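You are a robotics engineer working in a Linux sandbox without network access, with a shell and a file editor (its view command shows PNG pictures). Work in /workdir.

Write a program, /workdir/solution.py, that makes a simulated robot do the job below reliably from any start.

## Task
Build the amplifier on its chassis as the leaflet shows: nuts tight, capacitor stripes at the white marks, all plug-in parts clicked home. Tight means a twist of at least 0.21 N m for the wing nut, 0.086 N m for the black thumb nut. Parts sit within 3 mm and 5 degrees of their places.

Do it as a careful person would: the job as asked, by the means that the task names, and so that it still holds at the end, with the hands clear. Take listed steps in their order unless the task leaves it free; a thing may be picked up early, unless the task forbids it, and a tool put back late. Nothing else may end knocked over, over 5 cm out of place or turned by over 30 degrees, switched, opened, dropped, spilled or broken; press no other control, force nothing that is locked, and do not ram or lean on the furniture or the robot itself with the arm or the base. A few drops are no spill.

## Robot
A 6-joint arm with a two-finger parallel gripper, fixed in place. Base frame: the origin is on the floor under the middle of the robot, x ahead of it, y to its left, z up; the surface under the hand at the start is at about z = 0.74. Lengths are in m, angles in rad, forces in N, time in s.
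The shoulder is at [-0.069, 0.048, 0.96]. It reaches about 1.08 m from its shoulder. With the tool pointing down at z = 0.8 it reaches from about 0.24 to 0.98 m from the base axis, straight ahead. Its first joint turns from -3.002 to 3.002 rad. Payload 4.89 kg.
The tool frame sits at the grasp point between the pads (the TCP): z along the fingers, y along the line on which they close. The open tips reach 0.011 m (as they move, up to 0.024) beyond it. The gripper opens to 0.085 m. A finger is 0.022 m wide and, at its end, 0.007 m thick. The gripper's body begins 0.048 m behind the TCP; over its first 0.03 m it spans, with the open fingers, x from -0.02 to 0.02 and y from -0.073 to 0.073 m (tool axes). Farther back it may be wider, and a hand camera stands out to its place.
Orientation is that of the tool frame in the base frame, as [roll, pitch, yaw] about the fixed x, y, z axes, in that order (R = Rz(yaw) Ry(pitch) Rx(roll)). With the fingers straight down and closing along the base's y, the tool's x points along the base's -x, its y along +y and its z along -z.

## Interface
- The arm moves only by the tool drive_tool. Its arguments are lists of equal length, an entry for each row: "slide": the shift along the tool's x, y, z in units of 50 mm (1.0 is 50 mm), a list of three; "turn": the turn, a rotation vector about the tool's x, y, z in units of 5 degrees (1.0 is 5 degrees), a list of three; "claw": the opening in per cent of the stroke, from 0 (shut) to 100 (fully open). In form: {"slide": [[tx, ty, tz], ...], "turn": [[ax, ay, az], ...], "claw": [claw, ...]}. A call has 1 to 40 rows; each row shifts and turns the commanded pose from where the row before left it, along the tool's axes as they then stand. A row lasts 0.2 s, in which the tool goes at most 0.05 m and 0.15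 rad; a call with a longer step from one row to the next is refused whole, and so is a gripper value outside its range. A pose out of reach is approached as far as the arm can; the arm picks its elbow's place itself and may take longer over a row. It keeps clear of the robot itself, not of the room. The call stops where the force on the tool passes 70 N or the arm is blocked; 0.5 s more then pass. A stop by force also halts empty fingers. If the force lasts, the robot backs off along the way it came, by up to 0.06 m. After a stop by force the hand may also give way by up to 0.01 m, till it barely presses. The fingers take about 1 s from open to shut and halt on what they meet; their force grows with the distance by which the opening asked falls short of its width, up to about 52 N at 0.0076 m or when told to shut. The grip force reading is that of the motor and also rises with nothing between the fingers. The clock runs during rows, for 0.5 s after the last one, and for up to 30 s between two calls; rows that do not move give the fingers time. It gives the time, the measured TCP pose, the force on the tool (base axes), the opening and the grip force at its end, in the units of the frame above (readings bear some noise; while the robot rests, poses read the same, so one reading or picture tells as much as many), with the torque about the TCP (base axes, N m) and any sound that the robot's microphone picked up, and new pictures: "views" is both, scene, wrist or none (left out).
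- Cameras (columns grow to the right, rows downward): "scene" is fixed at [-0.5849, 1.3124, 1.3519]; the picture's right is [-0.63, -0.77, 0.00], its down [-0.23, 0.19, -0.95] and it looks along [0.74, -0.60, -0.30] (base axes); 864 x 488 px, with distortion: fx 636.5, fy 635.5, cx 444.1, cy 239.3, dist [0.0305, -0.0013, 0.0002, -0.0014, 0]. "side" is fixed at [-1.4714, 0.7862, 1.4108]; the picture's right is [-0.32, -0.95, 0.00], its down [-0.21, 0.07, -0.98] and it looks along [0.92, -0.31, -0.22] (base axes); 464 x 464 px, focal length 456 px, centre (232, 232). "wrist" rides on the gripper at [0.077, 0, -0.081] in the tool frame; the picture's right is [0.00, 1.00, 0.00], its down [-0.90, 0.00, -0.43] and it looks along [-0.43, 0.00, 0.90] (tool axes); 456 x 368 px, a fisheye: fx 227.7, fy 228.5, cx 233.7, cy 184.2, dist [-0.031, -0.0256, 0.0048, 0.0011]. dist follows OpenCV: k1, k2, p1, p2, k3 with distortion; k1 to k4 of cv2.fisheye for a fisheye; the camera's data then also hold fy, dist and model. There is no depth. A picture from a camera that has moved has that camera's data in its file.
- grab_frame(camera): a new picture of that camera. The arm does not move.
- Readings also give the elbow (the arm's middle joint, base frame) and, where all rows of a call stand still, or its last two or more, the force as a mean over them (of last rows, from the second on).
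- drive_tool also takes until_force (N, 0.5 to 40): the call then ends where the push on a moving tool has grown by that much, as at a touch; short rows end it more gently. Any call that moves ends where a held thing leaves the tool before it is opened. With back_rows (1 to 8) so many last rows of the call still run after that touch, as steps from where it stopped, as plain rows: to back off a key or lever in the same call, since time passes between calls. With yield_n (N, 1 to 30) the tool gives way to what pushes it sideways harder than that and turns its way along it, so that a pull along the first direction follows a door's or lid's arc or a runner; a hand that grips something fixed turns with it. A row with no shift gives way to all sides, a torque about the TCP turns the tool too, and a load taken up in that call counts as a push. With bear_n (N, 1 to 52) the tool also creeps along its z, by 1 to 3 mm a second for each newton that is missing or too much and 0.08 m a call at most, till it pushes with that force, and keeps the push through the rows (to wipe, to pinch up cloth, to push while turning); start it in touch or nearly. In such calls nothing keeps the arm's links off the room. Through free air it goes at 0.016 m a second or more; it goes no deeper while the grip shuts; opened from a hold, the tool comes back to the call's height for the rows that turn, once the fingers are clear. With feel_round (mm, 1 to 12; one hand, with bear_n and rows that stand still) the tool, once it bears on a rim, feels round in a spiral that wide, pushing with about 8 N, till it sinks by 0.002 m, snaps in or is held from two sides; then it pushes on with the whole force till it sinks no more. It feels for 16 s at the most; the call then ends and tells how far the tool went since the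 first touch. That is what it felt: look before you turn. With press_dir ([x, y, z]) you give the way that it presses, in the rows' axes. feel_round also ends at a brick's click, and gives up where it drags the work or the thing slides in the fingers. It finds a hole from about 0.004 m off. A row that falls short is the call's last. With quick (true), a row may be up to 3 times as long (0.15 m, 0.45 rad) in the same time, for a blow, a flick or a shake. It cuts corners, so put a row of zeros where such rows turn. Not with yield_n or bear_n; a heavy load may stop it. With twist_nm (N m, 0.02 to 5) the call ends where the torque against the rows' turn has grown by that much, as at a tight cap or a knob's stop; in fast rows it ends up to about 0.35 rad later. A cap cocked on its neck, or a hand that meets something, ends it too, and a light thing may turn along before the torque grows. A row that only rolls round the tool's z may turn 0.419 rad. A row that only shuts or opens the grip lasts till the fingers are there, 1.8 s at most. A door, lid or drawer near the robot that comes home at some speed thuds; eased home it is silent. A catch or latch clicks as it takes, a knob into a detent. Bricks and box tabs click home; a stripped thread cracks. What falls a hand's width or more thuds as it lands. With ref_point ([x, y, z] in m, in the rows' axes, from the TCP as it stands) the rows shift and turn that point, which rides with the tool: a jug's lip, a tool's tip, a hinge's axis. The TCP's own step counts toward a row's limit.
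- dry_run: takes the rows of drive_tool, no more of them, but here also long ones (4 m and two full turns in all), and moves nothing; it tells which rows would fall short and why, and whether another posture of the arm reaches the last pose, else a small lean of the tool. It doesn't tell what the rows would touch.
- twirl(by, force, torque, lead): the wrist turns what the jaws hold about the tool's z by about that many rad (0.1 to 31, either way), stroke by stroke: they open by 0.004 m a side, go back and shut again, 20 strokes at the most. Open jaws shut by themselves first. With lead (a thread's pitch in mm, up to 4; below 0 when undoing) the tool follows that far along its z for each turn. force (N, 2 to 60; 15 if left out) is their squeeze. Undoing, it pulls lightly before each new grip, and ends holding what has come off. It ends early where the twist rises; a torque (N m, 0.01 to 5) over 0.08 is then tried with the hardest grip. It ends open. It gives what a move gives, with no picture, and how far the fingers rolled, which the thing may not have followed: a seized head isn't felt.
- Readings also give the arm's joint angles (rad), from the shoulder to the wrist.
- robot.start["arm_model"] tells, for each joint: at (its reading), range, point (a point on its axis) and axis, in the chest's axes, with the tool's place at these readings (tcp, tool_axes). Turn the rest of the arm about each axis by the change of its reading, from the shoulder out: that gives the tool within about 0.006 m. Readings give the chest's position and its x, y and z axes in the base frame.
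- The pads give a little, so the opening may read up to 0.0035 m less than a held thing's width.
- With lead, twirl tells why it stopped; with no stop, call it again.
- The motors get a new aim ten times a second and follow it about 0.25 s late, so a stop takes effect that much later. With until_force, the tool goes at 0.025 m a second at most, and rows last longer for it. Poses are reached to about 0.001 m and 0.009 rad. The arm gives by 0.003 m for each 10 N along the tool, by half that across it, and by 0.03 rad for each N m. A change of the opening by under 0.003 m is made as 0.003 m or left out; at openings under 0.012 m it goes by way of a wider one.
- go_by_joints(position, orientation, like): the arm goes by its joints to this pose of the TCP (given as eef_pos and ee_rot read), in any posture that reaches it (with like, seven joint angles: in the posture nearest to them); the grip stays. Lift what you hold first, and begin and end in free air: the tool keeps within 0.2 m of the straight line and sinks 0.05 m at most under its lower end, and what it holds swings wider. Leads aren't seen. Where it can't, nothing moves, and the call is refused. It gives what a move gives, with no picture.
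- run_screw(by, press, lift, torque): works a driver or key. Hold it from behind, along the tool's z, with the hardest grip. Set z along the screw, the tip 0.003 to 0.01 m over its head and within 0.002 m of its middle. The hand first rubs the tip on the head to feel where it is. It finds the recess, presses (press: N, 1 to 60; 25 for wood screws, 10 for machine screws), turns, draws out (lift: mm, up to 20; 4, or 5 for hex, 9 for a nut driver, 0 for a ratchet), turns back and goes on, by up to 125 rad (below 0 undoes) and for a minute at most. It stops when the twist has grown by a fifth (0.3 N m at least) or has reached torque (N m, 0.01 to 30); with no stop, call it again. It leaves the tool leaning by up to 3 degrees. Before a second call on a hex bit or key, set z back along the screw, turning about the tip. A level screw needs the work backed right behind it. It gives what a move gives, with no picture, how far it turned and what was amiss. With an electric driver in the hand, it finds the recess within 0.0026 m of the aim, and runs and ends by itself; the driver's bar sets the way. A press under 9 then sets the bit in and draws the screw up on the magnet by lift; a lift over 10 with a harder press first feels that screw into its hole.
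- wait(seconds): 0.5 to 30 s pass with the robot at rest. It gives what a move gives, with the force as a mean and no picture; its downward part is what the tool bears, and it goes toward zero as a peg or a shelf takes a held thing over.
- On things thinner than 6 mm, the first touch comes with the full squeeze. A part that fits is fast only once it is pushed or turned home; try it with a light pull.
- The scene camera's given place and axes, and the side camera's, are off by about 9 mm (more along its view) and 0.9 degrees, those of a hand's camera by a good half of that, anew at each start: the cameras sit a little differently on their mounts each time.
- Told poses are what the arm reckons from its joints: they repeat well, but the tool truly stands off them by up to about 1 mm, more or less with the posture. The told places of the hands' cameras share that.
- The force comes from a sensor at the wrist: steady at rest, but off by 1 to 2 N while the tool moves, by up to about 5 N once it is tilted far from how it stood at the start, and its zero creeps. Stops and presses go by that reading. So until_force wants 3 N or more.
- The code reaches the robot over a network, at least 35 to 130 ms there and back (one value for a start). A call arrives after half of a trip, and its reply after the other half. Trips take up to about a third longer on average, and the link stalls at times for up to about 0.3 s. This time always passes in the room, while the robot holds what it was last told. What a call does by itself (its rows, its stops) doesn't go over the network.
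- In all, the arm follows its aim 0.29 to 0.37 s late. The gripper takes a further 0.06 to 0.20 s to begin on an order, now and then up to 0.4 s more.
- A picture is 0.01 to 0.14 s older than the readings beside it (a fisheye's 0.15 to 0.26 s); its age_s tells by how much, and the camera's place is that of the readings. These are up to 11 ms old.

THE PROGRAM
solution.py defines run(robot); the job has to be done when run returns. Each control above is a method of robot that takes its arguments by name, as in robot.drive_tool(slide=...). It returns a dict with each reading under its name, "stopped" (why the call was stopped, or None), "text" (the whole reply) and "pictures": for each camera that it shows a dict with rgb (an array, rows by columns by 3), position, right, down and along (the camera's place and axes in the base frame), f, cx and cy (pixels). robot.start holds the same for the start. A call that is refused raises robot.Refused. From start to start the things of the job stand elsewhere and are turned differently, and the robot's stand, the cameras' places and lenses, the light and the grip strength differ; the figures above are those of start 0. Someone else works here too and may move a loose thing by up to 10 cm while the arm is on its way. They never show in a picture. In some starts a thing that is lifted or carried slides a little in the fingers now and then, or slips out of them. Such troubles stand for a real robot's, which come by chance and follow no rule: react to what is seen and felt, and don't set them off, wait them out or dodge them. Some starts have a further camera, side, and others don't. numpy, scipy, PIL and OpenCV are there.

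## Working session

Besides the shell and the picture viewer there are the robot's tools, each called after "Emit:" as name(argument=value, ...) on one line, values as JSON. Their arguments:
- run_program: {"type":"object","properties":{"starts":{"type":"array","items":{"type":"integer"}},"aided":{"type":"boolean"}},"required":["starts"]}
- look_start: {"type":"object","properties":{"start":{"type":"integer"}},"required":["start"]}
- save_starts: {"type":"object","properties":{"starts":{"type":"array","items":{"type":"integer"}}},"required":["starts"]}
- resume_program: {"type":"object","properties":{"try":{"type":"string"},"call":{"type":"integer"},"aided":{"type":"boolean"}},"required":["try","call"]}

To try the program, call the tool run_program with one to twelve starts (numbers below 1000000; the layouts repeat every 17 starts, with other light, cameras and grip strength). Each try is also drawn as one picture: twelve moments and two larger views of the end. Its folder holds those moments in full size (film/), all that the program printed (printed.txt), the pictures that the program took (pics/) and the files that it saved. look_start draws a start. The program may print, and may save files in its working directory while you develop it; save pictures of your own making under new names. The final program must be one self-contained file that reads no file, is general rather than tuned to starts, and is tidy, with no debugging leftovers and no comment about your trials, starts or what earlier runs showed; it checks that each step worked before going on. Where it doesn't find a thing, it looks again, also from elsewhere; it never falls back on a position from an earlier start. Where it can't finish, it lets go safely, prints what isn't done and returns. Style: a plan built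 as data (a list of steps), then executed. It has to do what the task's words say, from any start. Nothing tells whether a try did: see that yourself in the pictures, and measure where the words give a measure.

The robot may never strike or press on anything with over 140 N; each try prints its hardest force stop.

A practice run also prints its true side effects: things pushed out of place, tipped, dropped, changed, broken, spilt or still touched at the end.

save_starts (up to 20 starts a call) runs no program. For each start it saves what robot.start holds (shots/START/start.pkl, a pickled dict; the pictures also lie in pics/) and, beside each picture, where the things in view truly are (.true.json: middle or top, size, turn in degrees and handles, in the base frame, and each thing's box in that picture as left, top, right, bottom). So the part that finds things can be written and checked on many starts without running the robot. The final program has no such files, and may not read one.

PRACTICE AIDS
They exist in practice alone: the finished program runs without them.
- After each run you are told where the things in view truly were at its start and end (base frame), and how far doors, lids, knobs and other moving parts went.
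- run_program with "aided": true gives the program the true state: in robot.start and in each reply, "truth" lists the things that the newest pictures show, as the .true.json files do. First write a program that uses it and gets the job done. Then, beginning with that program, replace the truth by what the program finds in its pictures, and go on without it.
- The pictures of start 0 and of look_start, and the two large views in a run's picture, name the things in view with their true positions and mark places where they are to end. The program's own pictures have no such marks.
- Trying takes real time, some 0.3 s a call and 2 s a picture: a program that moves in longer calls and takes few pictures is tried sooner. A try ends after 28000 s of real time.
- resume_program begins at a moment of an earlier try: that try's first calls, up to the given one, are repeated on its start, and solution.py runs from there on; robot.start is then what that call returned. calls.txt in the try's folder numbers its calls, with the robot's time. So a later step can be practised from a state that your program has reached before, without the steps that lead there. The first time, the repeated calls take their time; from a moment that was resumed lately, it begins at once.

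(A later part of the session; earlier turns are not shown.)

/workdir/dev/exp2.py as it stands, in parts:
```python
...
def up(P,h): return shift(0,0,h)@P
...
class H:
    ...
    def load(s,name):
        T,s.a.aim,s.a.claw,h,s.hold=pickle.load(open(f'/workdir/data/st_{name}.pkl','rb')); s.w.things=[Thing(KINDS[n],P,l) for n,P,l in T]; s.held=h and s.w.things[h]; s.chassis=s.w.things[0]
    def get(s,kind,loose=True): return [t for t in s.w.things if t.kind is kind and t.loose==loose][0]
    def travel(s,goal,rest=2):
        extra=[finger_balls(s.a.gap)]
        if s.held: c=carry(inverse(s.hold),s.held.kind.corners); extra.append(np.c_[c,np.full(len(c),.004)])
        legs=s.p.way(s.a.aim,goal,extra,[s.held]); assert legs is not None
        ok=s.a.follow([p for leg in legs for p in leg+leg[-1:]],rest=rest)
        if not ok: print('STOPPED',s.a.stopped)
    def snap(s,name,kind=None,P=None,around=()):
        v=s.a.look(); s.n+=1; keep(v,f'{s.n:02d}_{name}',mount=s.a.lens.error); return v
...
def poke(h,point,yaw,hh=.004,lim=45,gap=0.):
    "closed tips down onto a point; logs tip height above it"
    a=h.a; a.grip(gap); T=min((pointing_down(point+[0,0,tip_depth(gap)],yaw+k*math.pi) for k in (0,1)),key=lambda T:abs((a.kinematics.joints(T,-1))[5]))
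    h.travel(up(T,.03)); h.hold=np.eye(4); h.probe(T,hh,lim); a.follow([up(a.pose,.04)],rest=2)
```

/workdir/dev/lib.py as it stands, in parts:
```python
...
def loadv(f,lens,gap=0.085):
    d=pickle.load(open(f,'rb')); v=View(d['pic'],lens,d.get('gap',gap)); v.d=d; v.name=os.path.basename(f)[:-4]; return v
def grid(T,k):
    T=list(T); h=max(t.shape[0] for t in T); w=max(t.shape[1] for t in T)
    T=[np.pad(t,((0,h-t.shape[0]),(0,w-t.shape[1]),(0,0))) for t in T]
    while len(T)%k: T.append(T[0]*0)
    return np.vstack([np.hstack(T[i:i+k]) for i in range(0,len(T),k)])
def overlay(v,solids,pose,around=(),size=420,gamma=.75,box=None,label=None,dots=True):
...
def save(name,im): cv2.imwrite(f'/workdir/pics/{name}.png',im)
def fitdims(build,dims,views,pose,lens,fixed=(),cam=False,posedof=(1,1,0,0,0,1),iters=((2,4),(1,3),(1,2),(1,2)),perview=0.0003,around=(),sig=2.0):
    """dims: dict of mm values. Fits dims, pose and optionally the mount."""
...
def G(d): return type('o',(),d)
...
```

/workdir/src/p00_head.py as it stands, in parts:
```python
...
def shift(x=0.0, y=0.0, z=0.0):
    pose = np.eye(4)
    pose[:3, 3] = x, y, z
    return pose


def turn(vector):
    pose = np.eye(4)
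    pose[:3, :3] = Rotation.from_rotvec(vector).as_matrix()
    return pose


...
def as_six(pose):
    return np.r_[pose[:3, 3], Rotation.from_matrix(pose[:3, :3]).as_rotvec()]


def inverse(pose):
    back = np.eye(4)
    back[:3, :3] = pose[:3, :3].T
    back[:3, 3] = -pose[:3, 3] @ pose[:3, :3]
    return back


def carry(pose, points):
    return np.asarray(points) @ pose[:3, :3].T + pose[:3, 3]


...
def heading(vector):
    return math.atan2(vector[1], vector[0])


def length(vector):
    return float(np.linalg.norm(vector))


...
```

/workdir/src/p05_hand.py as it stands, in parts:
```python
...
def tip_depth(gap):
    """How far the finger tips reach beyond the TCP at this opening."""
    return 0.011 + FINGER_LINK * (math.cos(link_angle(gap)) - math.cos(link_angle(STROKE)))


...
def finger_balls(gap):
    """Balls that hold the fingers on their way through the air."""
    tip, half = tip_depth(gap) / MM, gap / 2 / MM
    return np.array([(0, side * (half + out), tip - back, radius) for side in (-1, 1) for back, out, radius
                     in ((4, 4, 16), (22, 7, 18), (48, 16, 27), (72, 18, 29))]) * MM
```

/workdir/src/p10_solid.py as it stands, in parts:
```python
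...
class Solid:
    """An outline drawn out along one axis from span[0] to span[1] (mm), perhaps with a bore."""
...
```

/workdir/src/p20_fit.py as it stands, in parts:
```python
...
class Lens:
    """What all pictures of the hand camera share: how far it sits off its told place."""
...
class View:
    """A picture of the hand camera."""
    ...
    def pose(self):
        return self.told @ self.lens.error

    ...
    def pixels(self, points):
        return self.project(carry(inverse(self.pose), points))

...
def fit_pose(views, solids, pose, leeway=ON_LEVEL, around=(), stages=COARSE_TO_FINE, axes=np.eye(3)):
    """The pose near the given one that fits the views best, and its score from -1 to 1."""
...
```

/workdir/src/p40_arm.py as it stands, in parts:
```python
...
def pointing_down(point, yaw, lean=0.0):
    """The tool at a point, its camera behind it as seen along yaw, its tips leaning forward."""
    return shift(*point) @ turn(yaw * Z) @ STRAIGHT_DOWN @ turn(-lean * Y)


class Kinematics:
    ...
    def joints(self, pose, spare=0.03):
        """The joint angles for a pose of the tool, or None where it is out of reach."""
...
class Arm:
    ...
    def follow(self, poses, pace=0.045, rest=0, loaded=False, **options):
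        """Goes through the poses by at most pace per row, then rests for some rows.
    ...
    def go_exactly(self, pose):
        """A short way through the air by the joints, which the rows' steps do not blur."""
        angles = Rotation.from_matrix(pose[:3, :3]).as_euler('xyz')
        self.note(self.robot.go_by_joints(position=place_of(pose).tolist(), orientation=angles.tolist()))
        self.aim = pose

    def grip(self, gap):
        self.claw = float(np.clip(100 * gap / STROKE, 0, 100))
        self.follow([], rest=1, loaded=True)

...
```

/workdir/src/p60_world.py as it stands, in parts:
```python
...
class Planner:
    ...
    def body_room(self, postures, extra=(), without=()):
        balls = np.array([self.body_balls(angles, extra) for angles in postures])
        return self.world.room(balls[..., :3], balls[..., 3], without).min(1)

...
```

Emit:
resume_program(try="021_start3", call=802)

```text
start 3: the program ran to its end; ended at 1477 s after 51 calls; force stops 0; side effects: amp board main is still touched; amp fuse2 is still touched; picture: runs/023_start3/film.png
truly, at the start (base frame, m): rubber pad middle [0.489, 0.307, 0.762], turned -111.0 degrees; ring transformer middle [0.647, 0.182, 0.755], turned -93.0 degrees; clamp disc middle [0.57, 0.276, 0.762], turned -111.0 degrees; green main board middle [0.736, -0.478, 0.753], turned 89.0 degrees; wing nut middle [0.484, 0.179, 0.746], turned 107.0 degrees; black thumb nut middle [0.315, 0.367, 0.748], turned -108.0 degrees; black thumb nut middle [0.392, 0.389, 0.748], turned 93.0 degrees; white ceramic fuse middle [0.346, -0.523, 0.753], turned -51.0 degrees; white ceramic fuse middle [0.371, -0.503, 0.753], turned -51.0 degrees; yellow fuse cover middle [0.616, -0.277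, 0.749], turned 13.0 degrees; blue relay middle [0.356, 0.182, 0.746], turned 15.0 degrees; striped capacitor middle [0.424, -0.391, 0.752], turned 122.0 degrees; striped capacitor middle [0.717, -0.24, 0.752], turned 43.0 degrees; red amplifier card middle [0.4, -0.124, 0.747], turned -25.0 degrees; red amplifier card middle [0.384, -0.205, 0.747], turned -110.0 degrees; blue control board middle [0.565, -0.468, 0.755], turned -77.0 degrees
truly, at the end (base frame, m): rubber pad middle [0.54, 0.069, 0.75], turned -136.0 degrees; ring transformer middle [0.54, 0.068, 0.767], turned -120.0 degrees; clamp disc middle [0.54, 0.068, 0.784], turned -135.0 degrees; green main board middle [0.54, -0.097, 0.773], turned -90.0 degrees; wing nut middle [0.539, 0.069, 0.794], turned 64.0 degrees; black thumb nut middle [0.48, -0.193, 0.772], turned 62.0 degrees; black thumb nut middle [0.601, 0.0, 0.772], turned 141.0 degrees; white ceramic fuse middle [0.521, -0.032, 0.774], turned 90.0 degrees; white ceramic fuse middle [0.499, -0.032, 0.774], turned 90.0 degrees; yellow fuse cover middle [0.616, -0.277, 0.749], turned 13.0 degrees; blue relay middle [0.356, 0.182, 0.746], turned 15.0 degrees; striped capacitor middle [0.424, -0.391, 0.752], turned 122.0 degrees; striped capacitor middle [0.717, -0.24, 0.752], turned 43.0 degrees; red amplifier card middle [0.4, -0.124, 0.747], turned -25.0 degrees; red amplifier card middle [0.384, -0.205, 0.747], turned -110.0 degrees; blue control board middle [0.565, -0.468, 0.755], turned -77.0 degrees
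0.032 [0.81 0.26 0.25] [ 0.87 -0.44  0.17]
[(np.float64(1.2), -1, ''), (np.float64(2.8), -1, ''), (np.float64(2.7), -1, ''), (np.float64(3.7), -2, ''), (np.float64(4.6), -1, ''), (np.float64(5.8), -1, ''), (np.float64(6.9), -1, ''), (np.float64(7.7), -2, ''), (np.float64(8.8), -1, ''), (np.float64(10.5), -1, ''), (np.float64(11.6), -1, ''), (np.float64(12.4), -1, ''), (np.float64(13.4), -1, ''), (np.float64(14.4), -1, ''), (np.float64(15.5), 0, ''), (np.float64(16.5), 0, '')]
[(np.float64(15.4), 0, ''), (np.float64(14.6), 0, ''), (np.float64(13.5), 0, ''), (np.float64(12.2), 0, ''), (np.float64(11.4), 0, ''), (np.float64(10.5), -1, ''), (np.float64(9.4), -1, ''), (np.float64(8.3), -1, ''), (np.float64(7.4), 0, ''), (np.float64(6.5), 0, ''), (np.float64(5.4), -1, ''), (np.float64(4.5), 0, ''), (np.float64(3.7), 0, ''), (np.float64(3.1), 1, ''), (np.float64(2.3), 3, ''), (np.float64(1.9), 4, ''), (np.float64(1.7), 5, ''), (np.float64(0.3), 5, ''), (np.float64(0.2), 8, ''), (np.float64(0.2), 10, ''), (np.float64(0.2), 13, ''), (np.float64(0.2), 16, ''), (np.float64(0.1), 19, ''), (np.float64(0.1), 21, ''), (np.float64(0.1), 24, ''), (np.float64(-0.0), 27, ''), (np.float64(-0.0), 29, ''), (np.float64(-0.1), 32, '')]
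```

```bash
cd /workdir && cat > solution.py <<'E'
import sys; sys.path.insert(0,'/workdir/dev')
from exp2 import *
def run(robot):
    h=H(robot,3); a=h.a; h.load('fuses'); bd=h.get(BOARD,False); yaw=heading(bd.pose[:3,1]); pt=carry(bd.pose,[-.066,-.03,.010]); a.grip(.085)
    n=0
    for dy,lean in ((0,-.6),(math.pi,-.5),(math.pi/2,-.6),(-math.pi/2,-.6),(0,.2),(math.pi/2,.2),(math.pi,.2)):
        for d in (.10,.11,.12,.13,.15,.18):
            T=pointing_down([0,0,0],yaw+dy,lean); T=shift(*(pt-carry(T@CAMERA_IN_TOOL,d*np.array([0,-.15,1]))))@T
            q=a.kinematics.joints(T,.1)
            if q is not None and h.p.body_room([q],[finger_balls(.085)])[0]>.002: h.travel(T); h.snap('c'); print(dy,lean,d); break
E
grep -n "" runs/021_start3/calls.txt | sed -n 757,762p; ls pics | head -80 | tr '\n' ' '
```

```text
757:757 1333.8 s drive_tool
758:758 1335.1 s drive_tool
759:759 1336.6 s drive_tool
760:760 1336.7 s grab_frame
761:761 1342.0 s drive_tool
762:762 1342.1 s grab_frame
a.png b.png c.png leaf0.png leaf1.png leaf2.png rel00.png rel01.png rel02.png rel03.png rel04.png rel05.png rel06.png rel07.png rel08.png rel09.png rel10.png rel11.png rel12.png rel13.png rel14.png rel15.png rel16.png sc0.png sc12.png sc4.png sc8.png t.png wr.png 
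```

Emit:
resume_program(try="021_start3", call=760)

```text
start 3: the program ran to its end; ended at 1385 s after 15 calls; force stops 0; side effects: none; picture: runs/024_start3/film.png
truly, at the start (base frame, m): rubber pad middle [0.489, 0.307, 0.762], turned -111.0 degrees; ring transformer middle [0.647, 0.182, 0.755], turned -93.0 degrees; clamp disc middle [0.57, 0.276, 0.762], turned -111.0 degrees; green main board middle [0.736, -0.478, 0.753], turned 89.0 degrees; wing nut middle [0.484, 0.179, 0.746], turned 107.0 degrees; black thumb nut middle [0.315, 0.367, 0.748], turned -108.0 degrees; black thumb nut middle [0.392, 0.389, 0.748], turned 93.0 degrees; white ceramic fuse middle [0.346, -0.523, 0.753], turned -51.0 degrees; white ceramic fuse middle [0.371, -0.503, 0.753], turned -51.0 degrees; yellow fuse cover middle [0.616, -0.277, 0.749], turned 13.0 degrees; blue relay middle [0.356, 0.182, 0.746], turned 15.0 degrees; striped capacitor middle [0.424, -0.391, 0.752], turned 122.0 degrees; striped capacitor middle [0.717, -0.24, 0.752], turned 43.0 degrees; red amplifier card middle [0.4, -0.124, 0.747], turned -25.0 degrees; red amplifier card middle [0.384, -0.205, 0.747], turned -110.0 degrees; blue control board middle [0.565, -0.468, 0.755], turned -77.0 degrees
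truly, at the end (base frame, m): rubber pad middle [0.54, 0.069, 0.75], turned -136.0 degrees; ring transformer middle [0.54, 0.068, 0.767], turned -120.0 degrees; clamp disc middle [0.54, 0.068, 0.784], turned -135.0 degrees; green main board middle [0.54, -0.097, 0.773], turned -90.0 degrees; wing nut middle [0.539, 0.069, 0.794], turned 64.0 degrees; black thumb nut middle [0.48, -0.193, 0.772], turned 62.0 degrees; black thumb nut middle [0.601, 0.0, 0.772], turned 141.0 degrees; white ceramic fuse middle [0.521, -0.032, 0.774], turned 90.0 degrees; yellow fuse cover middle [0.616, -0.277, 0.749], turned 13.0 degrees; blue relay middle [0.356, 0.182, 0.746], turned 15.0 degrees; striped capacitor middle [0.424, -0.391, 0.752], turned 122.0 degrees; striped capacitor middle [0.717, -0.24, 0.752], turned 43.0 degrees; red amplifier card middle [0.4, -0.124, 0.747], turned -25.0 degrees; red amplifier card middle [0.384, -0.205, 0.747], turned -110.0 degrees; blue control board middle [0.565, -0.468, 0.755], turned -77.0 degrees; grey ribbed knob middle [0.532, -0.396, 0.748], turned 143.0 degrees
0 -0.6 0.15
1.5707963267948966 -0.6 0.15
-1.5707963267948966 -0.6 0.18
0 0.2 0.12
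1.5707963267948966 0.2 0.1
3.141592653589793 0.2 0.1
```

```bash
cd /workdir; python - <<'E'
import sys; sys.path.insert(0,'/workdir/dev')
from lib import *
import glob
T=[]
for f in sorted(glob.glob('/workdir/runs/024_start3/*_c.pkl')):
    v=loadv(f,Lens()); v.lens.error=v.d['mount']
    st=pickle.load(open('/workdir/data/st_fuses.pkl','rb'))[0]; B=[P for n,P,l in st if n=='main board'][0]
    p=carry(B,[-.066,-.03,.008]); c=v.pixels(p); h=.032*228/length(p-v.eye); k=460/(2*h); M=np.array([[k,0,230-k*c[0]],[0,k,230-k*c[1]]])
    im=cv2.warpAffine(v.raw[...,::-1].copy(),M,(460,460),flags=cv2.INTER_CUBIC); T.append((255*(im/255.)**.7).astype(np.uint8))
save('a',grid(T,3))
E
```

```text
(no output)
```

View /workdir/pics/a.png

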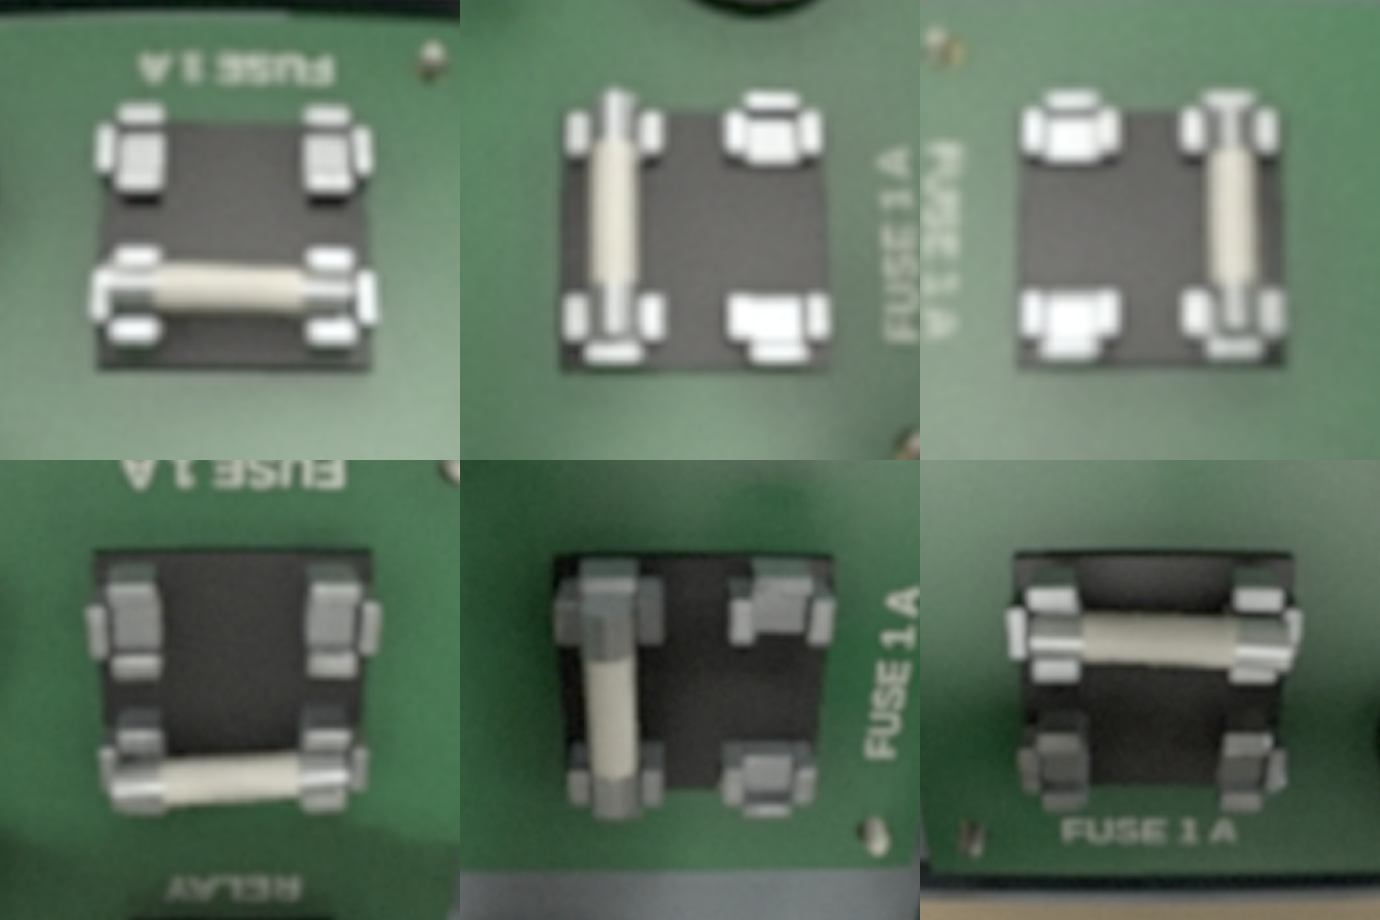

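View /workdir/pics/leaf1.png

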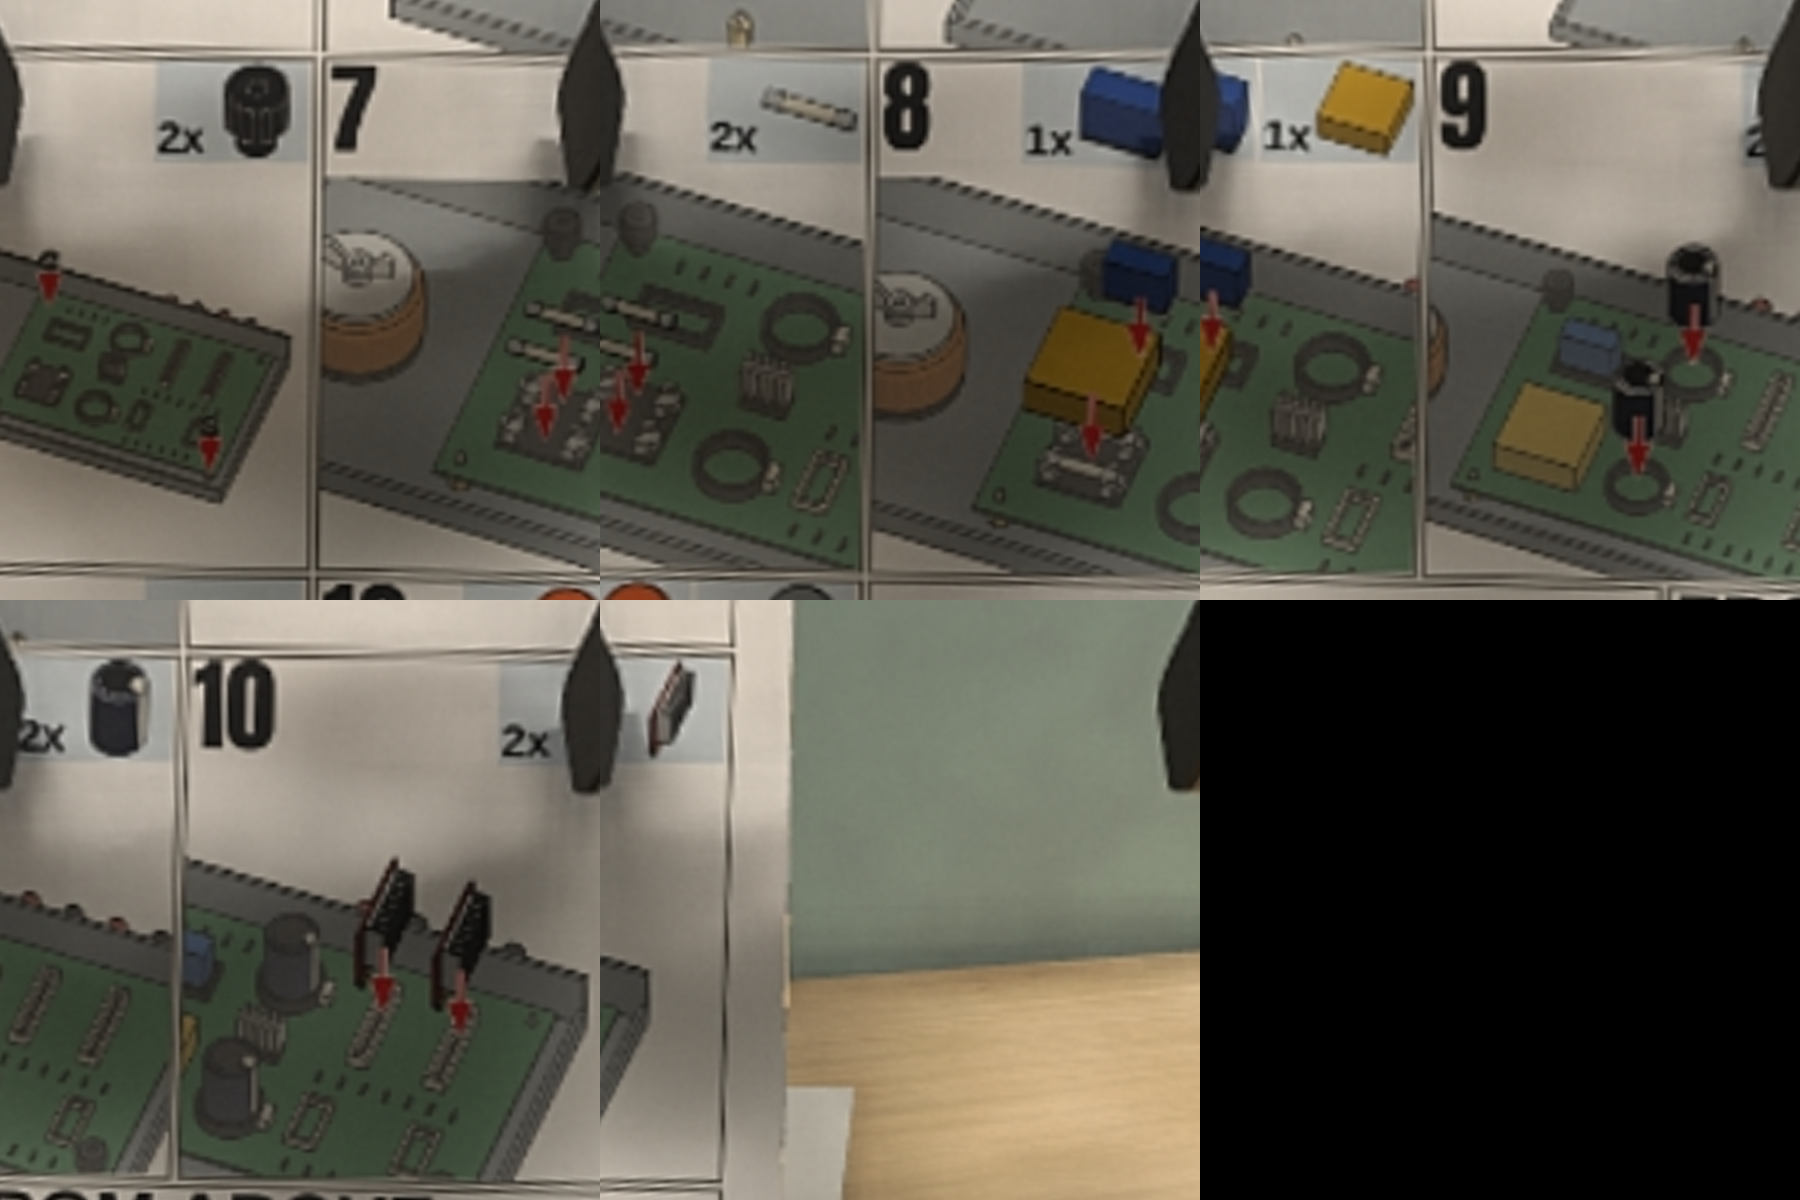

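```bash
cd /workdir && python - <<'E'
import sys; sys.path.insert(0,'/workdir/dev')
from lib import *
for s in (0,3,5,9):
    st=pickle.load(open(f'/workdir/shots/{s}/start.pkl','rb')); v=View(st['pictures']['wrist'],Lens(),.085)
    P=shift(*st['eef_pos']); P[:3,:3]=Rotation.from_euler('xyz',st['ee_rot']).as_matrix(); print(s,as_six(inverse(P)@v.tool)*1e3, st['pictures']['wrist']['f'])
print([ (n,np.round(P[:3,3],4)) for n,P in pickle.load(open('/workdir/dev/poses.pkl','rb'))[3] if n=='fuse'])
import json; d=json.load(open('/workdir/shots/3/pics/000_scene.true.json')); print([t for t in (d if isinstance(d,list) else d.get('things',d)) if 'fuse' in str(t)][:3])
for f in ('02_hover','03_held','04_over','05_done'):
    v=loadv(f'/workdir/runs/021_start3/{f}.pkl',Lens()); print(f,v.gap,as_six(v.tool)[:3])
E
```

```text
0 [ 0.1887  0.1131  0.1778  1.6897  0.2942 -0.4573] 227.7
3 [-0.7599 -0.422   0.243  -1.3303 -0.7431  1.5912] 227.7
5 [-0.0314 -0.1243  0.1701  0.526  -0.3856 -0.2192] 227.7
9 [-1.2988 -0.2931  0.1014 -1.7036  0.0164 -0.7941] 227.7
[('fuse', array([ 0.3561, -0.5354,  0.7534])), ('fuse', array([ 0.3811, -0.5154,  0.7534]))]
[{'name': 'white ceramic fuse', 'centre': [0.346, -0.523, 0.753], 'size': [0.032, 0.006, 0.006], 'yaw': -51.0, 'tilt': 14, 'foot_top_z': [0.749, 0.757]}, {'name': 'white ceramic fuse', 'centre': [0.371, -0.503, 0.753], 'size': [0.032, 0.006, 0.006], 'yaw': -51.0, 'tilt': 14, 'foot_top_z': [0.749, 0.757]}, {'name': 'yellow fuse cover', 'centre': [0.616, -0.277, 0.749], 'size': [0.045, 0.045, 0.019], 'yaw': 13.0, 'tilt': 0, 'foot_top_z': [0.74, 0.759], 'box': [366, 246, 384, 257]}]
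02_hover 0.0395 [ 0.3457 -0.523   0.8209]
03_held 0.032 [ 0.3461 -0.5234  0.7761]
04_over 0.032 [ 0.522  -0.0326  0.8173]
05_done 0.0387 [ 0.5229 -0.0321  0.8412]
```

```bash
cd /workdir && cat > dev/m_clip.py <<'E'
from lib import *
import glob
lens=Lens(); V=[loadv(f,lens) for f in sorted(glob.glob('/workdir/runs/024_start3/*_c.pkl'))]; lens.error=V[0].d['mount']
st=pickle.load(open('/workdir/data/st_fuses.pkl','rb'))[0]; B=[P for n,P,l in st if n=='main board'][0]
B,s=fit_pose(V,BOARD.solids,B,(.003,.003,.001,.003,.003,.02)); print(as_six(B),s)
def build(**d):
    g=G(d); S=[Solid('green',(210,140),(0,2),sharp=False),Solid('black',(g.bx,g.by),(2,g.bz),(-66,-30))]
    for x in (-1,1):
        for y in (-1,1):
            S+=[Solid('steel',(g.w,g.jt),(g.bz,g.jz),(-66+x*g.cx,-30+y*g.cy+s*g.jy)) for s in (-1,1)]
            S+=[Solid('steel',(g.w,g.fw),(g.bz,g.fz),(-66+x*g.cx,-30+y*g.cy)),Solid('steel',(g.et,g.ew),(g.bz,g.ez),(-66+x*g.ex,-30+y*g.cy))]
    S+=[Solid('white',g.fd,(-66-9.5,-66+9.5),(-19+g.fy,g.h),axis=0)]+[Solid('steel',g.fd+.2,(-66+a,-66+b),(-19+g.fy,g.h),axis=0) for a,b in((-16,-9.5),(9.5,16))]
    return S
for fz,h in ((11,14),(8,12)):
    dims=dict(bx=38,by=38,bz=4.5,w=6,jt=2.6,jz=12.8,cx=13,cy=11,jy=5.1,fw=7,fz=fz,et=2.2,ew=7,ez=12.5,ex=18,fd=5.8,fy=0.01,h=h)
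    dims,P,off=fitdims(build,dims,V,B@shift(0,0,0),lens,posedof=(1,1,0,0,0,0),iters=((1,3),(1,2),(1,2),(1,2)))
T=[]
for v,o in zip(V,off):
    p=carry(P,[-.066,-.03,.008]); T.append(overlay(v,build(**dims),shift(*o)@P,size=460,box=(v.pixels(p),.028*228/length(p-v.eye))))
save('a',grid(T,3))
E
cd dev && python m_clip.py; cd ..; python - <<'E'
import json
for s in range(17):
    d=json.load(open(f'/workdir/shots/{s}/pics/000_scene.true.json')); d=d if isinstance(d,list) else d.get('things',d)
    print(s,[(t['name'][-9:],t['tilt'],t['foot_top_z']) for t in d if 'ceramic' in t['name'] or 'thumb' in t['name'] or 'wing' in t['name']])
E
```

```text
[ 0.5403 -0.0973  0.7598  0.0008 -0.0007 -1.5724] 0.16577456334350604
rms 0.235 score 0.62 pose [ 0.5403 -0.0974  0.7598  0.0008 -0.0007 -1.5724] mount [-0.0021 -0.0023 -0.0109  0.0014 -0.0027  0.0103] off sd mm [0.2162 0.3024 0.1358]
bx=37.80, by=37.86, bz=5.01, w=6.05, jt=2.91, jz=12.33, cx=13.00, cy=11.02, jy=5.18, fw=6.58, fz=9.07(±0.2), et=2.23, ew=7.23, ez=11.87(±0.2), ex=17.78, fd=6.29, fy=0.05, h=13.73(±0.2)
rms 0.234 score 0.62 pose [ 0.5403 -0.0974  0.7598  0.0008 -0.0007 -1.5724] mount [-0.0021 -0.0023 -0.0109  0.0014 -0.0027  0.0103] off sd mm [0.2111 0.3043 0.1321]
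bx=37.80, by=37.86, bz=5.03, w=6.03, jt=2.87, jz=12.31, cx=13.01, cy=11.03, jy=5.20, fw=6.51, fz=8.98(±0.2), et=2.22, ew=7.25, ez=11.87(±0.2), ex=17.79, fd=6.28, fy=0.06, h=13.74(±0.2)
0 [('wing nut', 90, [0.74, 0.752]), ('thumb nut', 90, [0.74, 0.756]), ('thumb nut', 90, [0.74, 0.756])]
1 [('wing nut', 90, [0.74, 0.752]), ('thumb nut', 90, [0.74, 0.756]), ('thumb nut', 90, [0.74, 0.756]), ('amic fuse', 14, [0.749, 0.757]), ('amic fuse', 14, [0.749, 0.757])]
2 [('wing nut', 90, [0.74, 0.752]), ('thumb nut', 90, [0.74, 0.756]), ('thumb nut', 90, [0.74, 0.756])]
3 [('wing nut', 90, [0.74, 0.752]), ('thumb nut', 90, [0.74, 0.756]), ('thumb nut', 90, [0.74, 0.756]), ('amic fuse', 14, [0.749, 0.757]), ('amic fuse', 14, [0.749, 0.757])]
4 [('wing nut', 90, [0.74, 0.752]), ('thumb nut', 90, [0.74, 0.756]), ('thumb nut', 90, [0.74, 0.756])]
5 [('wing nut', 90, [0.74, 0.752]), ('thumb nut', 90, [0.74, 0.756]), ('thumb nut', 90, [0.74, 0.756])]
6 [('wing nut', 90, [0.74, 0.752]), ('thumb nut', 90, [0.74, 0.756]), ('thumb nut', 90, [0.74, 0.756])]
7 [('wing nut', 90, [0.74, 0.752]), ('thumb nut', 90, [0.74, 0.756]), ('thumb nut', 90, [0.74, 0.756])]
8 [('wing nut', 90, [0.74, 0.752]), ('thumb nut', 90, [0.74, 0.756]), ('thumb nut', 90, [0.74, 0.756])]
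9 [('wing nut', 90, [0.74, 0.752]), ('thumb nut', 90, [0.74, 0.756]), ('thumb nut', 90, [0.74, 0.756])]
10 [('wing nut', 90, [0.74, 0.752]), ('thumb nut', 90, [0.74, 0.756]), ('thumb nut', 90, [0.74, 0.756])]
11 [('wing nut', 0, [0.74, 0.756]), ('thumb nut', 90, [0.74, 0.756]), ('thumb nut', 90, [0.74, 0.756])]
12 [('wing nut', 90, [0.74, 0.752]), ('thumb nut', 90, [0.74, 0.756]), ('thumb nut', 90, [0.74, 0.756])]
13 [('wing nut', 90, [0.74, 0.752]), ('thumb nut', 90, [0.74, 0.756]), ('thumb nut', 0, [0.74, 0.76])]
14 [('wing nut', 90, [0.74, 0.752]), ('thumb nut', 90, [0.74, 0.756]), ('thumb nut', 0, [0.74, 0.76])]
15 [('wing nut', 90, [0.74, 0.752]), ('thumb nut', 90, [0.74, 0.756]), ('thumb nut', 90, [0.74, 0.756])]
16 [('wing nut', 90, [0.74, 0.752]), ('thumb nut', 90, [0.74, 0.756]), ('thumb nut', 0, [0.74, 0.76]), ('amic fuse', 14, [0.749, 0.757]), ('amic fuse', 14, [0.749, 0.757])]
```

View /workdir/pics/a.png

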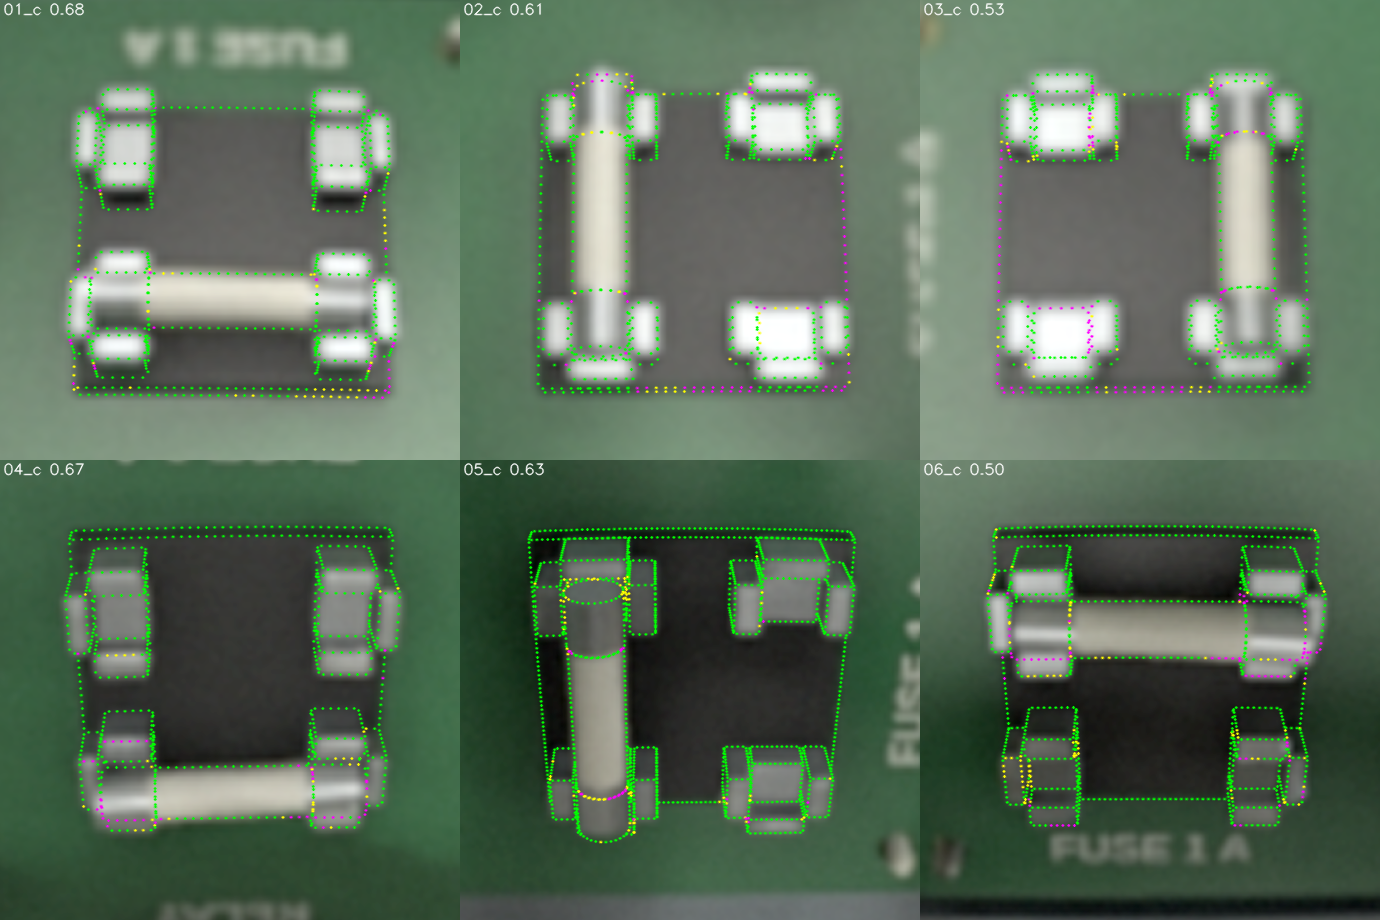

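```bash
cd /workdir && cat > solution.py <<'E'
import sys; sys.path.insert(0,'/workdir/dev')
from exp2 import *
def run(robot):
    h=H(robot,3); a=h.a; h.load('fuses'); bd=h.get(BOARD,False); yaw=heading(bd.pose[:3,1])
    poke(h,carry(bd.pose,[-.066,-.019,.015]),yaw,lim=64)
    T=pointing_down(carry(bd.pose,[-.066,-.041,.018+tip_depth(0)]),yaw+math.pi)
    if abs(a.kinematics.joints(T,-1)[5])>2: T=T@turn(math.pi*Z)
    h.travel(up(T,.02)); a.go_exactly(T)
    a.follow([],rest=25,bear_n=50); print(a.reply['text'][:900]); print(carry(inverse(bd.pose)@a.pose,[0,0,tip_depth(0)]))
    a.follow([up(a.pose,.04)],rest=2)
E
```

```text
(no output)
```

Emit:
resume_program(try="021_start3", call=802)

```text
start 3: the program ran to its end; ended at 1454 s after 33 calls; force stops 0; side effects: none; picture: runs/025_start3/film.png
truly, at the start (base frame, m): rubber pad middle [0.489, 0.307, 0.762], turned -111.0 degrees; ring transformer middle [0.647, 0.182, 0.755], turned -93.0 degrees; clamp disc middle [0.57, 0.276, 0.762], turned -111.0 degrees; green main board middle [0.736, -0.478, 0.753], turned 89.0 degrees; wing nut middle [0.484, 0.179, 0.746], turned 107.0 degrees; black thumb nut middle [0.315, 0.367, 0.748], turned -108.0 degrees; black thumb nut middle [0.392, 0.389, 0.748], turned 93.0 degrees; white ceramic fuse middle [0.346, -0.523, 0.753], turned -51.0 degrees; white ceramic fuse middle [0.371, -0.503, 0.753], turned -51.0 degrees; yellow fuse cover middle [0.616, -0.277, 0.749], turned 13.0 degrees; blue relay middle [0.356, 0.182, 0.746], turned 15.0 degrees; striped capacitor middle [0.424, -0.391, 0.752], turned 122.0 degrees; striped capacitor middle [0.717, -0.24, 0.752], turned 43.0 degrees; red amplifier card middle [0.4, -0.124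, 0.747], turned -25.0 degrees; red amplifier card middle [0.384, -0.205, 0.747], turned -110.0 degrees; blue control board middle [0.565, -0.468, 0.755], turned -77.0 degrees
truly, at the end (base frame, m): rubber pad middle [0.54, 0.069, 0.75], turned -136.0 degrees; ring transformer middle [0.54, 0.068, 0.767], turned -120.0 degrees; clamp disc middle [0.54, 0.068, 0.784], turned -135.0 degrees; green main board middle [0.541, -0.097, 0.773], turned -90.0 degrees; wing nut middle [0.54, 0.069, 0.794], turned 64.0 degrees; black thumb nut middle [0.48, -0.193, 0.772], turned 62.0 degrees; black thumb nut middle [0.601, 0.0, 0.772], turned 141.0 degrees; white ceramic fuse middle [0.521, -0.032, 0.774], turned 90.0 degrees; white ceramic fuse middle [0.499, -0.032, 0.774], turned 90.0 degrees; yellow fuse cover middle [0.616, -0.277, 0.749], turned 13.0 degrees; blue relay middle [0.356, 0.182, 0.746], turned 15.0 degrees; striped capacitor middle [0.424, -0.391, 0.752], turned 122.0 degrees; striped capacitor middle [0.717, -0.24, 0.752], turned 43.0 degrees; red amplifier card middle [0.4, -0.124, 0.747], turned -25.0 degrees; red amplifier card middle [0.384, -0.205, 0.747], turned -110.0 degrees; blue control board middle [0.565, -0.468, 0.755], turned -77.0 degrees
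  probe 3.0:0 2.1:1 2.0:3 1.9:5 1.7:8 1.7:11(-2,1) 1.7:14(-3,1) 1.6:16(-3,1) 1.6:19(-4,2) 1.6:19(-4,2) 1.5:22(-5,2) 1.5:24(-5,2) 1.4:27(-6,3) 1.4:30(-6,3) 1.4:33(-7,3) 1.3:35(-8,3) 1.3:38(-8,3) 1.3:41(-9,4) 1.3:43(-9,4) 1.3:46(-10,4) 1.2:49(-10,4) 1.2:51(-11,5) 1.2:54(-12,5) 1.2:57(-12,5) 
clock: 1453.1
eef_pos: [0.4993, -0.0316, 0.8001]
ee_rot: [-3.14, 0.009, 3.134]
ft_force: [-9.7, 4.4, 49.6]
mean force: [-9.0, 4.28, 45.83]
torque: [-0.02, 0.31, 0.04]
finger_gap: 0.0
gripper_force: 49.4
joint angles: [-0.38, 0.255, 0.0, 2.318, 2.58, 1.571, -0.375]
elbow: [0.162, -0.033, 1.3711]
joints allow a turn about the tool's z of: [3.316, -2.618]
chest position: [-0.0008, -0.0, 0.96]
chest axes: [[1.0, 0.0, 0.0011], [0.0, 1.0, -0.0002], [-0.0011, 0.0002, 1.0]]
[-0.0658 -0.0411  0.0162]
```

```bash
cd /workdir && cat > solution.py <<'E'
import sys; sys.path.insert(0,'/workdir/dev')
from exp2 import *
def run(robot):
    h=H(robot,3); a=h.a; h.load('fuses'); bd=h.get(BOARD,False); yaw=heading(bd.pose[:3,1])
    def tr(): print([(t['centre'],t['yaw'],t['tilt'],t['foot_top_z']) for t in robot.grab_frame(camera='wrist')['truth'] if 'ceramic' in t['name']])
    def at(y,z,yw,lean=0):
        c=carry(bd.pose,[-.066,y,z]); return pointing_down(c,yw,lean)@shift(0,0,.001-tip_depth(.032))
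    def redo(y,y0,y1,lean):
        T=at(y,.0142,y0,lean); a.grip(.040); h.travel(up(T,.03)); tr(); a.go_exactly(up(T,.004)); a.go_exactly(T); a.grip(0); a.follow([up(T,.03)]); print(a.gap)
        T=at(y,.0145,y1); h.travel(up(T,.03)); a.go_exactly(up(T,.004)); a.go_exactly(T); a.grip(.039); a.follow([up(T,.03)],rest=2); tr()
        poke(h,carry(bd.pose,[-.066,y,.015]),yaw,lim=45); tr()
    y0=yaw if abs(a.kinematics.joints(at(-.019,.014,yaw),-1)[5])<1.6 else yaw+math.pi
    redo(-.019,y0+math.pi/2*0,y0,14*DEG)
    redo(-.041,y0,y0,-14*DEG)
E
```

```text
(no output)
```

Emit:
resume_program(try="021_start3", call=802, aided=true)

```text
start 3: the program ran to its end; ended at 1510 s after 81 calls; force stops 0; side effects: none; picture: runs/026_start3/film.png
truly, at the start (base frame, m): rubber pad middle [0.489, 0.307, 0.762], turned -111.0 degrees; ring transformer middle [0.647, 0.182, 0.755], turned -93.0 degrees; clamp disc middle [0.57, 0.276, 0.762], turned -111.0 degrees; green main board middle [0.736, -0.478, 0.753], turned 89.0 degrees; wing nut middle [0.484, 0.179, 0.746], turned 107.0 degrees; black thumb nut middle [0.315, 0.367, 0.748], turned -108.0 degrees; black thumb nut middle [0.392, 0.389, 0.748], turned 93.0 degrees; white ceramic fuse middle [0.346, -0.523, 0.753], turned -51.0 degrees; white ceramic fuse middle [0.371, -0.503, 0.753], turned -51.0 degrees; yellow fuse cover middle [0.616, -0.277, 0.749], turned 13.0 degrees; blue relay middle [0.356, 0.182, 0.746], turned 15.0 degrees; striped capacitor middle [0.424, -0.391, 0.752], turned 122.0 degrees; striped capacitor middle [0.717, -0.24, 0.752], turned 43.0 degrees; red amplifier card middle [0.4, -0.124, 0.747], turned -25.0 degrees; red amplifier card middle [0.384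, -0.205, 0.747], turned -110.0 degrees; blue control board middle [0.565, -0.468, 0.755], turned -77.0 degrees
truly, at the end (base frame, m): rubber pad middle [0.54, 0.069, 0.75], turned -136.0 degrees; ring transformer middle [0.54, 0.068, 0.767], turned -120.0 degrees; clamp disc middle [0.54, 0.069, 0.784], turned -135.0 degrees; green main board middle [0.54, -0.097, 0.773], turned -90.0 degrees; wing nut middle [0.539, 0.069, 0.794], turned 64.0 degrees; black thumb nut middle [0.48, -0.193, 0.772], turned 62.0 degrees; black thumb nut middle [0.601, 0.0, 0.772], turned 141.0 degrees; white ceramic fuse middle [0.521, -0.031, 0.772], turned 90.0 degrees; white ceramic fuse middle [0.499, -0.031, 0.772], turned 90.0 degrees; yellow fuse cover middle [0.616, -0.277, 0.749], turned 13.0 degrees; blue relay middle [0.356, 0.182, 0.746], turned 15.0 degrees; striped capacitor middle [0.424, -0.391, 0.752], turned 122.0 degrees; striped capacitor middle [0.717, -0.24, 0.752], turned 43.0 degrees; red amplifier card middle [0.4, -0.124, 0.747], turned -25.0 degrees; red amplifier card middle [0.384, -0.205, 0.747], turned -110.0 degrees; blue control board middle [0.565, -0.468, 0.755], turned -77.0 degrees
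[([0.521, -0.032, 0.774], 90.0, 14, [0.769, 0.78]), ([0.499, -0.032, 0.774], 90.0, 15, [0.769, 0.779])]
0.032
[([0.521, -0.031, 0.776], 90.0, 6, [0.771, 0.781]), ([0.499, -0.032, 0.774], 90.0, 15, [0.769, 0.779])]
  probe 3.7:2 3.1:4 2.9:5 2.6:7 2.3:8 0.5:6[[('heard', 'snap')]] -0.0:8(-0,-2) 0.1:10 0.1:13 0.1:15 -0.0:18 -0.0:21(-2,2) -0.0:23 -0.1:26(-3,3) -0.1:28(-3,1) -0.1:31(-3,1) -0.1:34(-4,1) -0.2:36(-4,1) -0.2:39(-5,2) -0.2:42(-5,2) -0.2:44(-6,2) -0.3:47(-7,2) 
[([0.521, -0.031, 0.772], 90.0, 15, [0.769, 0.776]), ([0.499, -0.032, 0.774], 90.0, 15, [0.769, 0.78])]
[([0.521, -0.031, 0.772], 90.0, 15, [0.769, 0.776]), ([0.499, -0.032, 0.774], 90.0, 15, [0.769, 0.78])]
0.032
[([0.521, -0.031, 0.772], 90.0, 15, [0.769, 0.776]), ([0.499, -0.031, 0.776], 90.0, 28, [0.77, 0.782])]
  probe 3.6:2 3.0:4 2.8:5 2.0:7 2.0:7 0.4:6[[('heard', 'snap')]] 0.2:7(3,-1) 0.1:11 0.1:13(-1,-2) 0.1:16 -0.0:19(-3,1) -0.0:21 -0.0:24(-3,-1) -0.1:27 -0.1:30(-4,-1) -0.1:32(-2,1) -0.1:35(-3,1) -0.4:37(-3,1) -0.4:40(-4,2) -0.4:43(-5,2) -0.4:46(-5,2) 
[([0.521, -0.031, 0.772], 90.0, 15, [0.769, 0.776]), ([0.499, -0.031, 0.772], 90.0, 15, [0.769, 0.776])]
```

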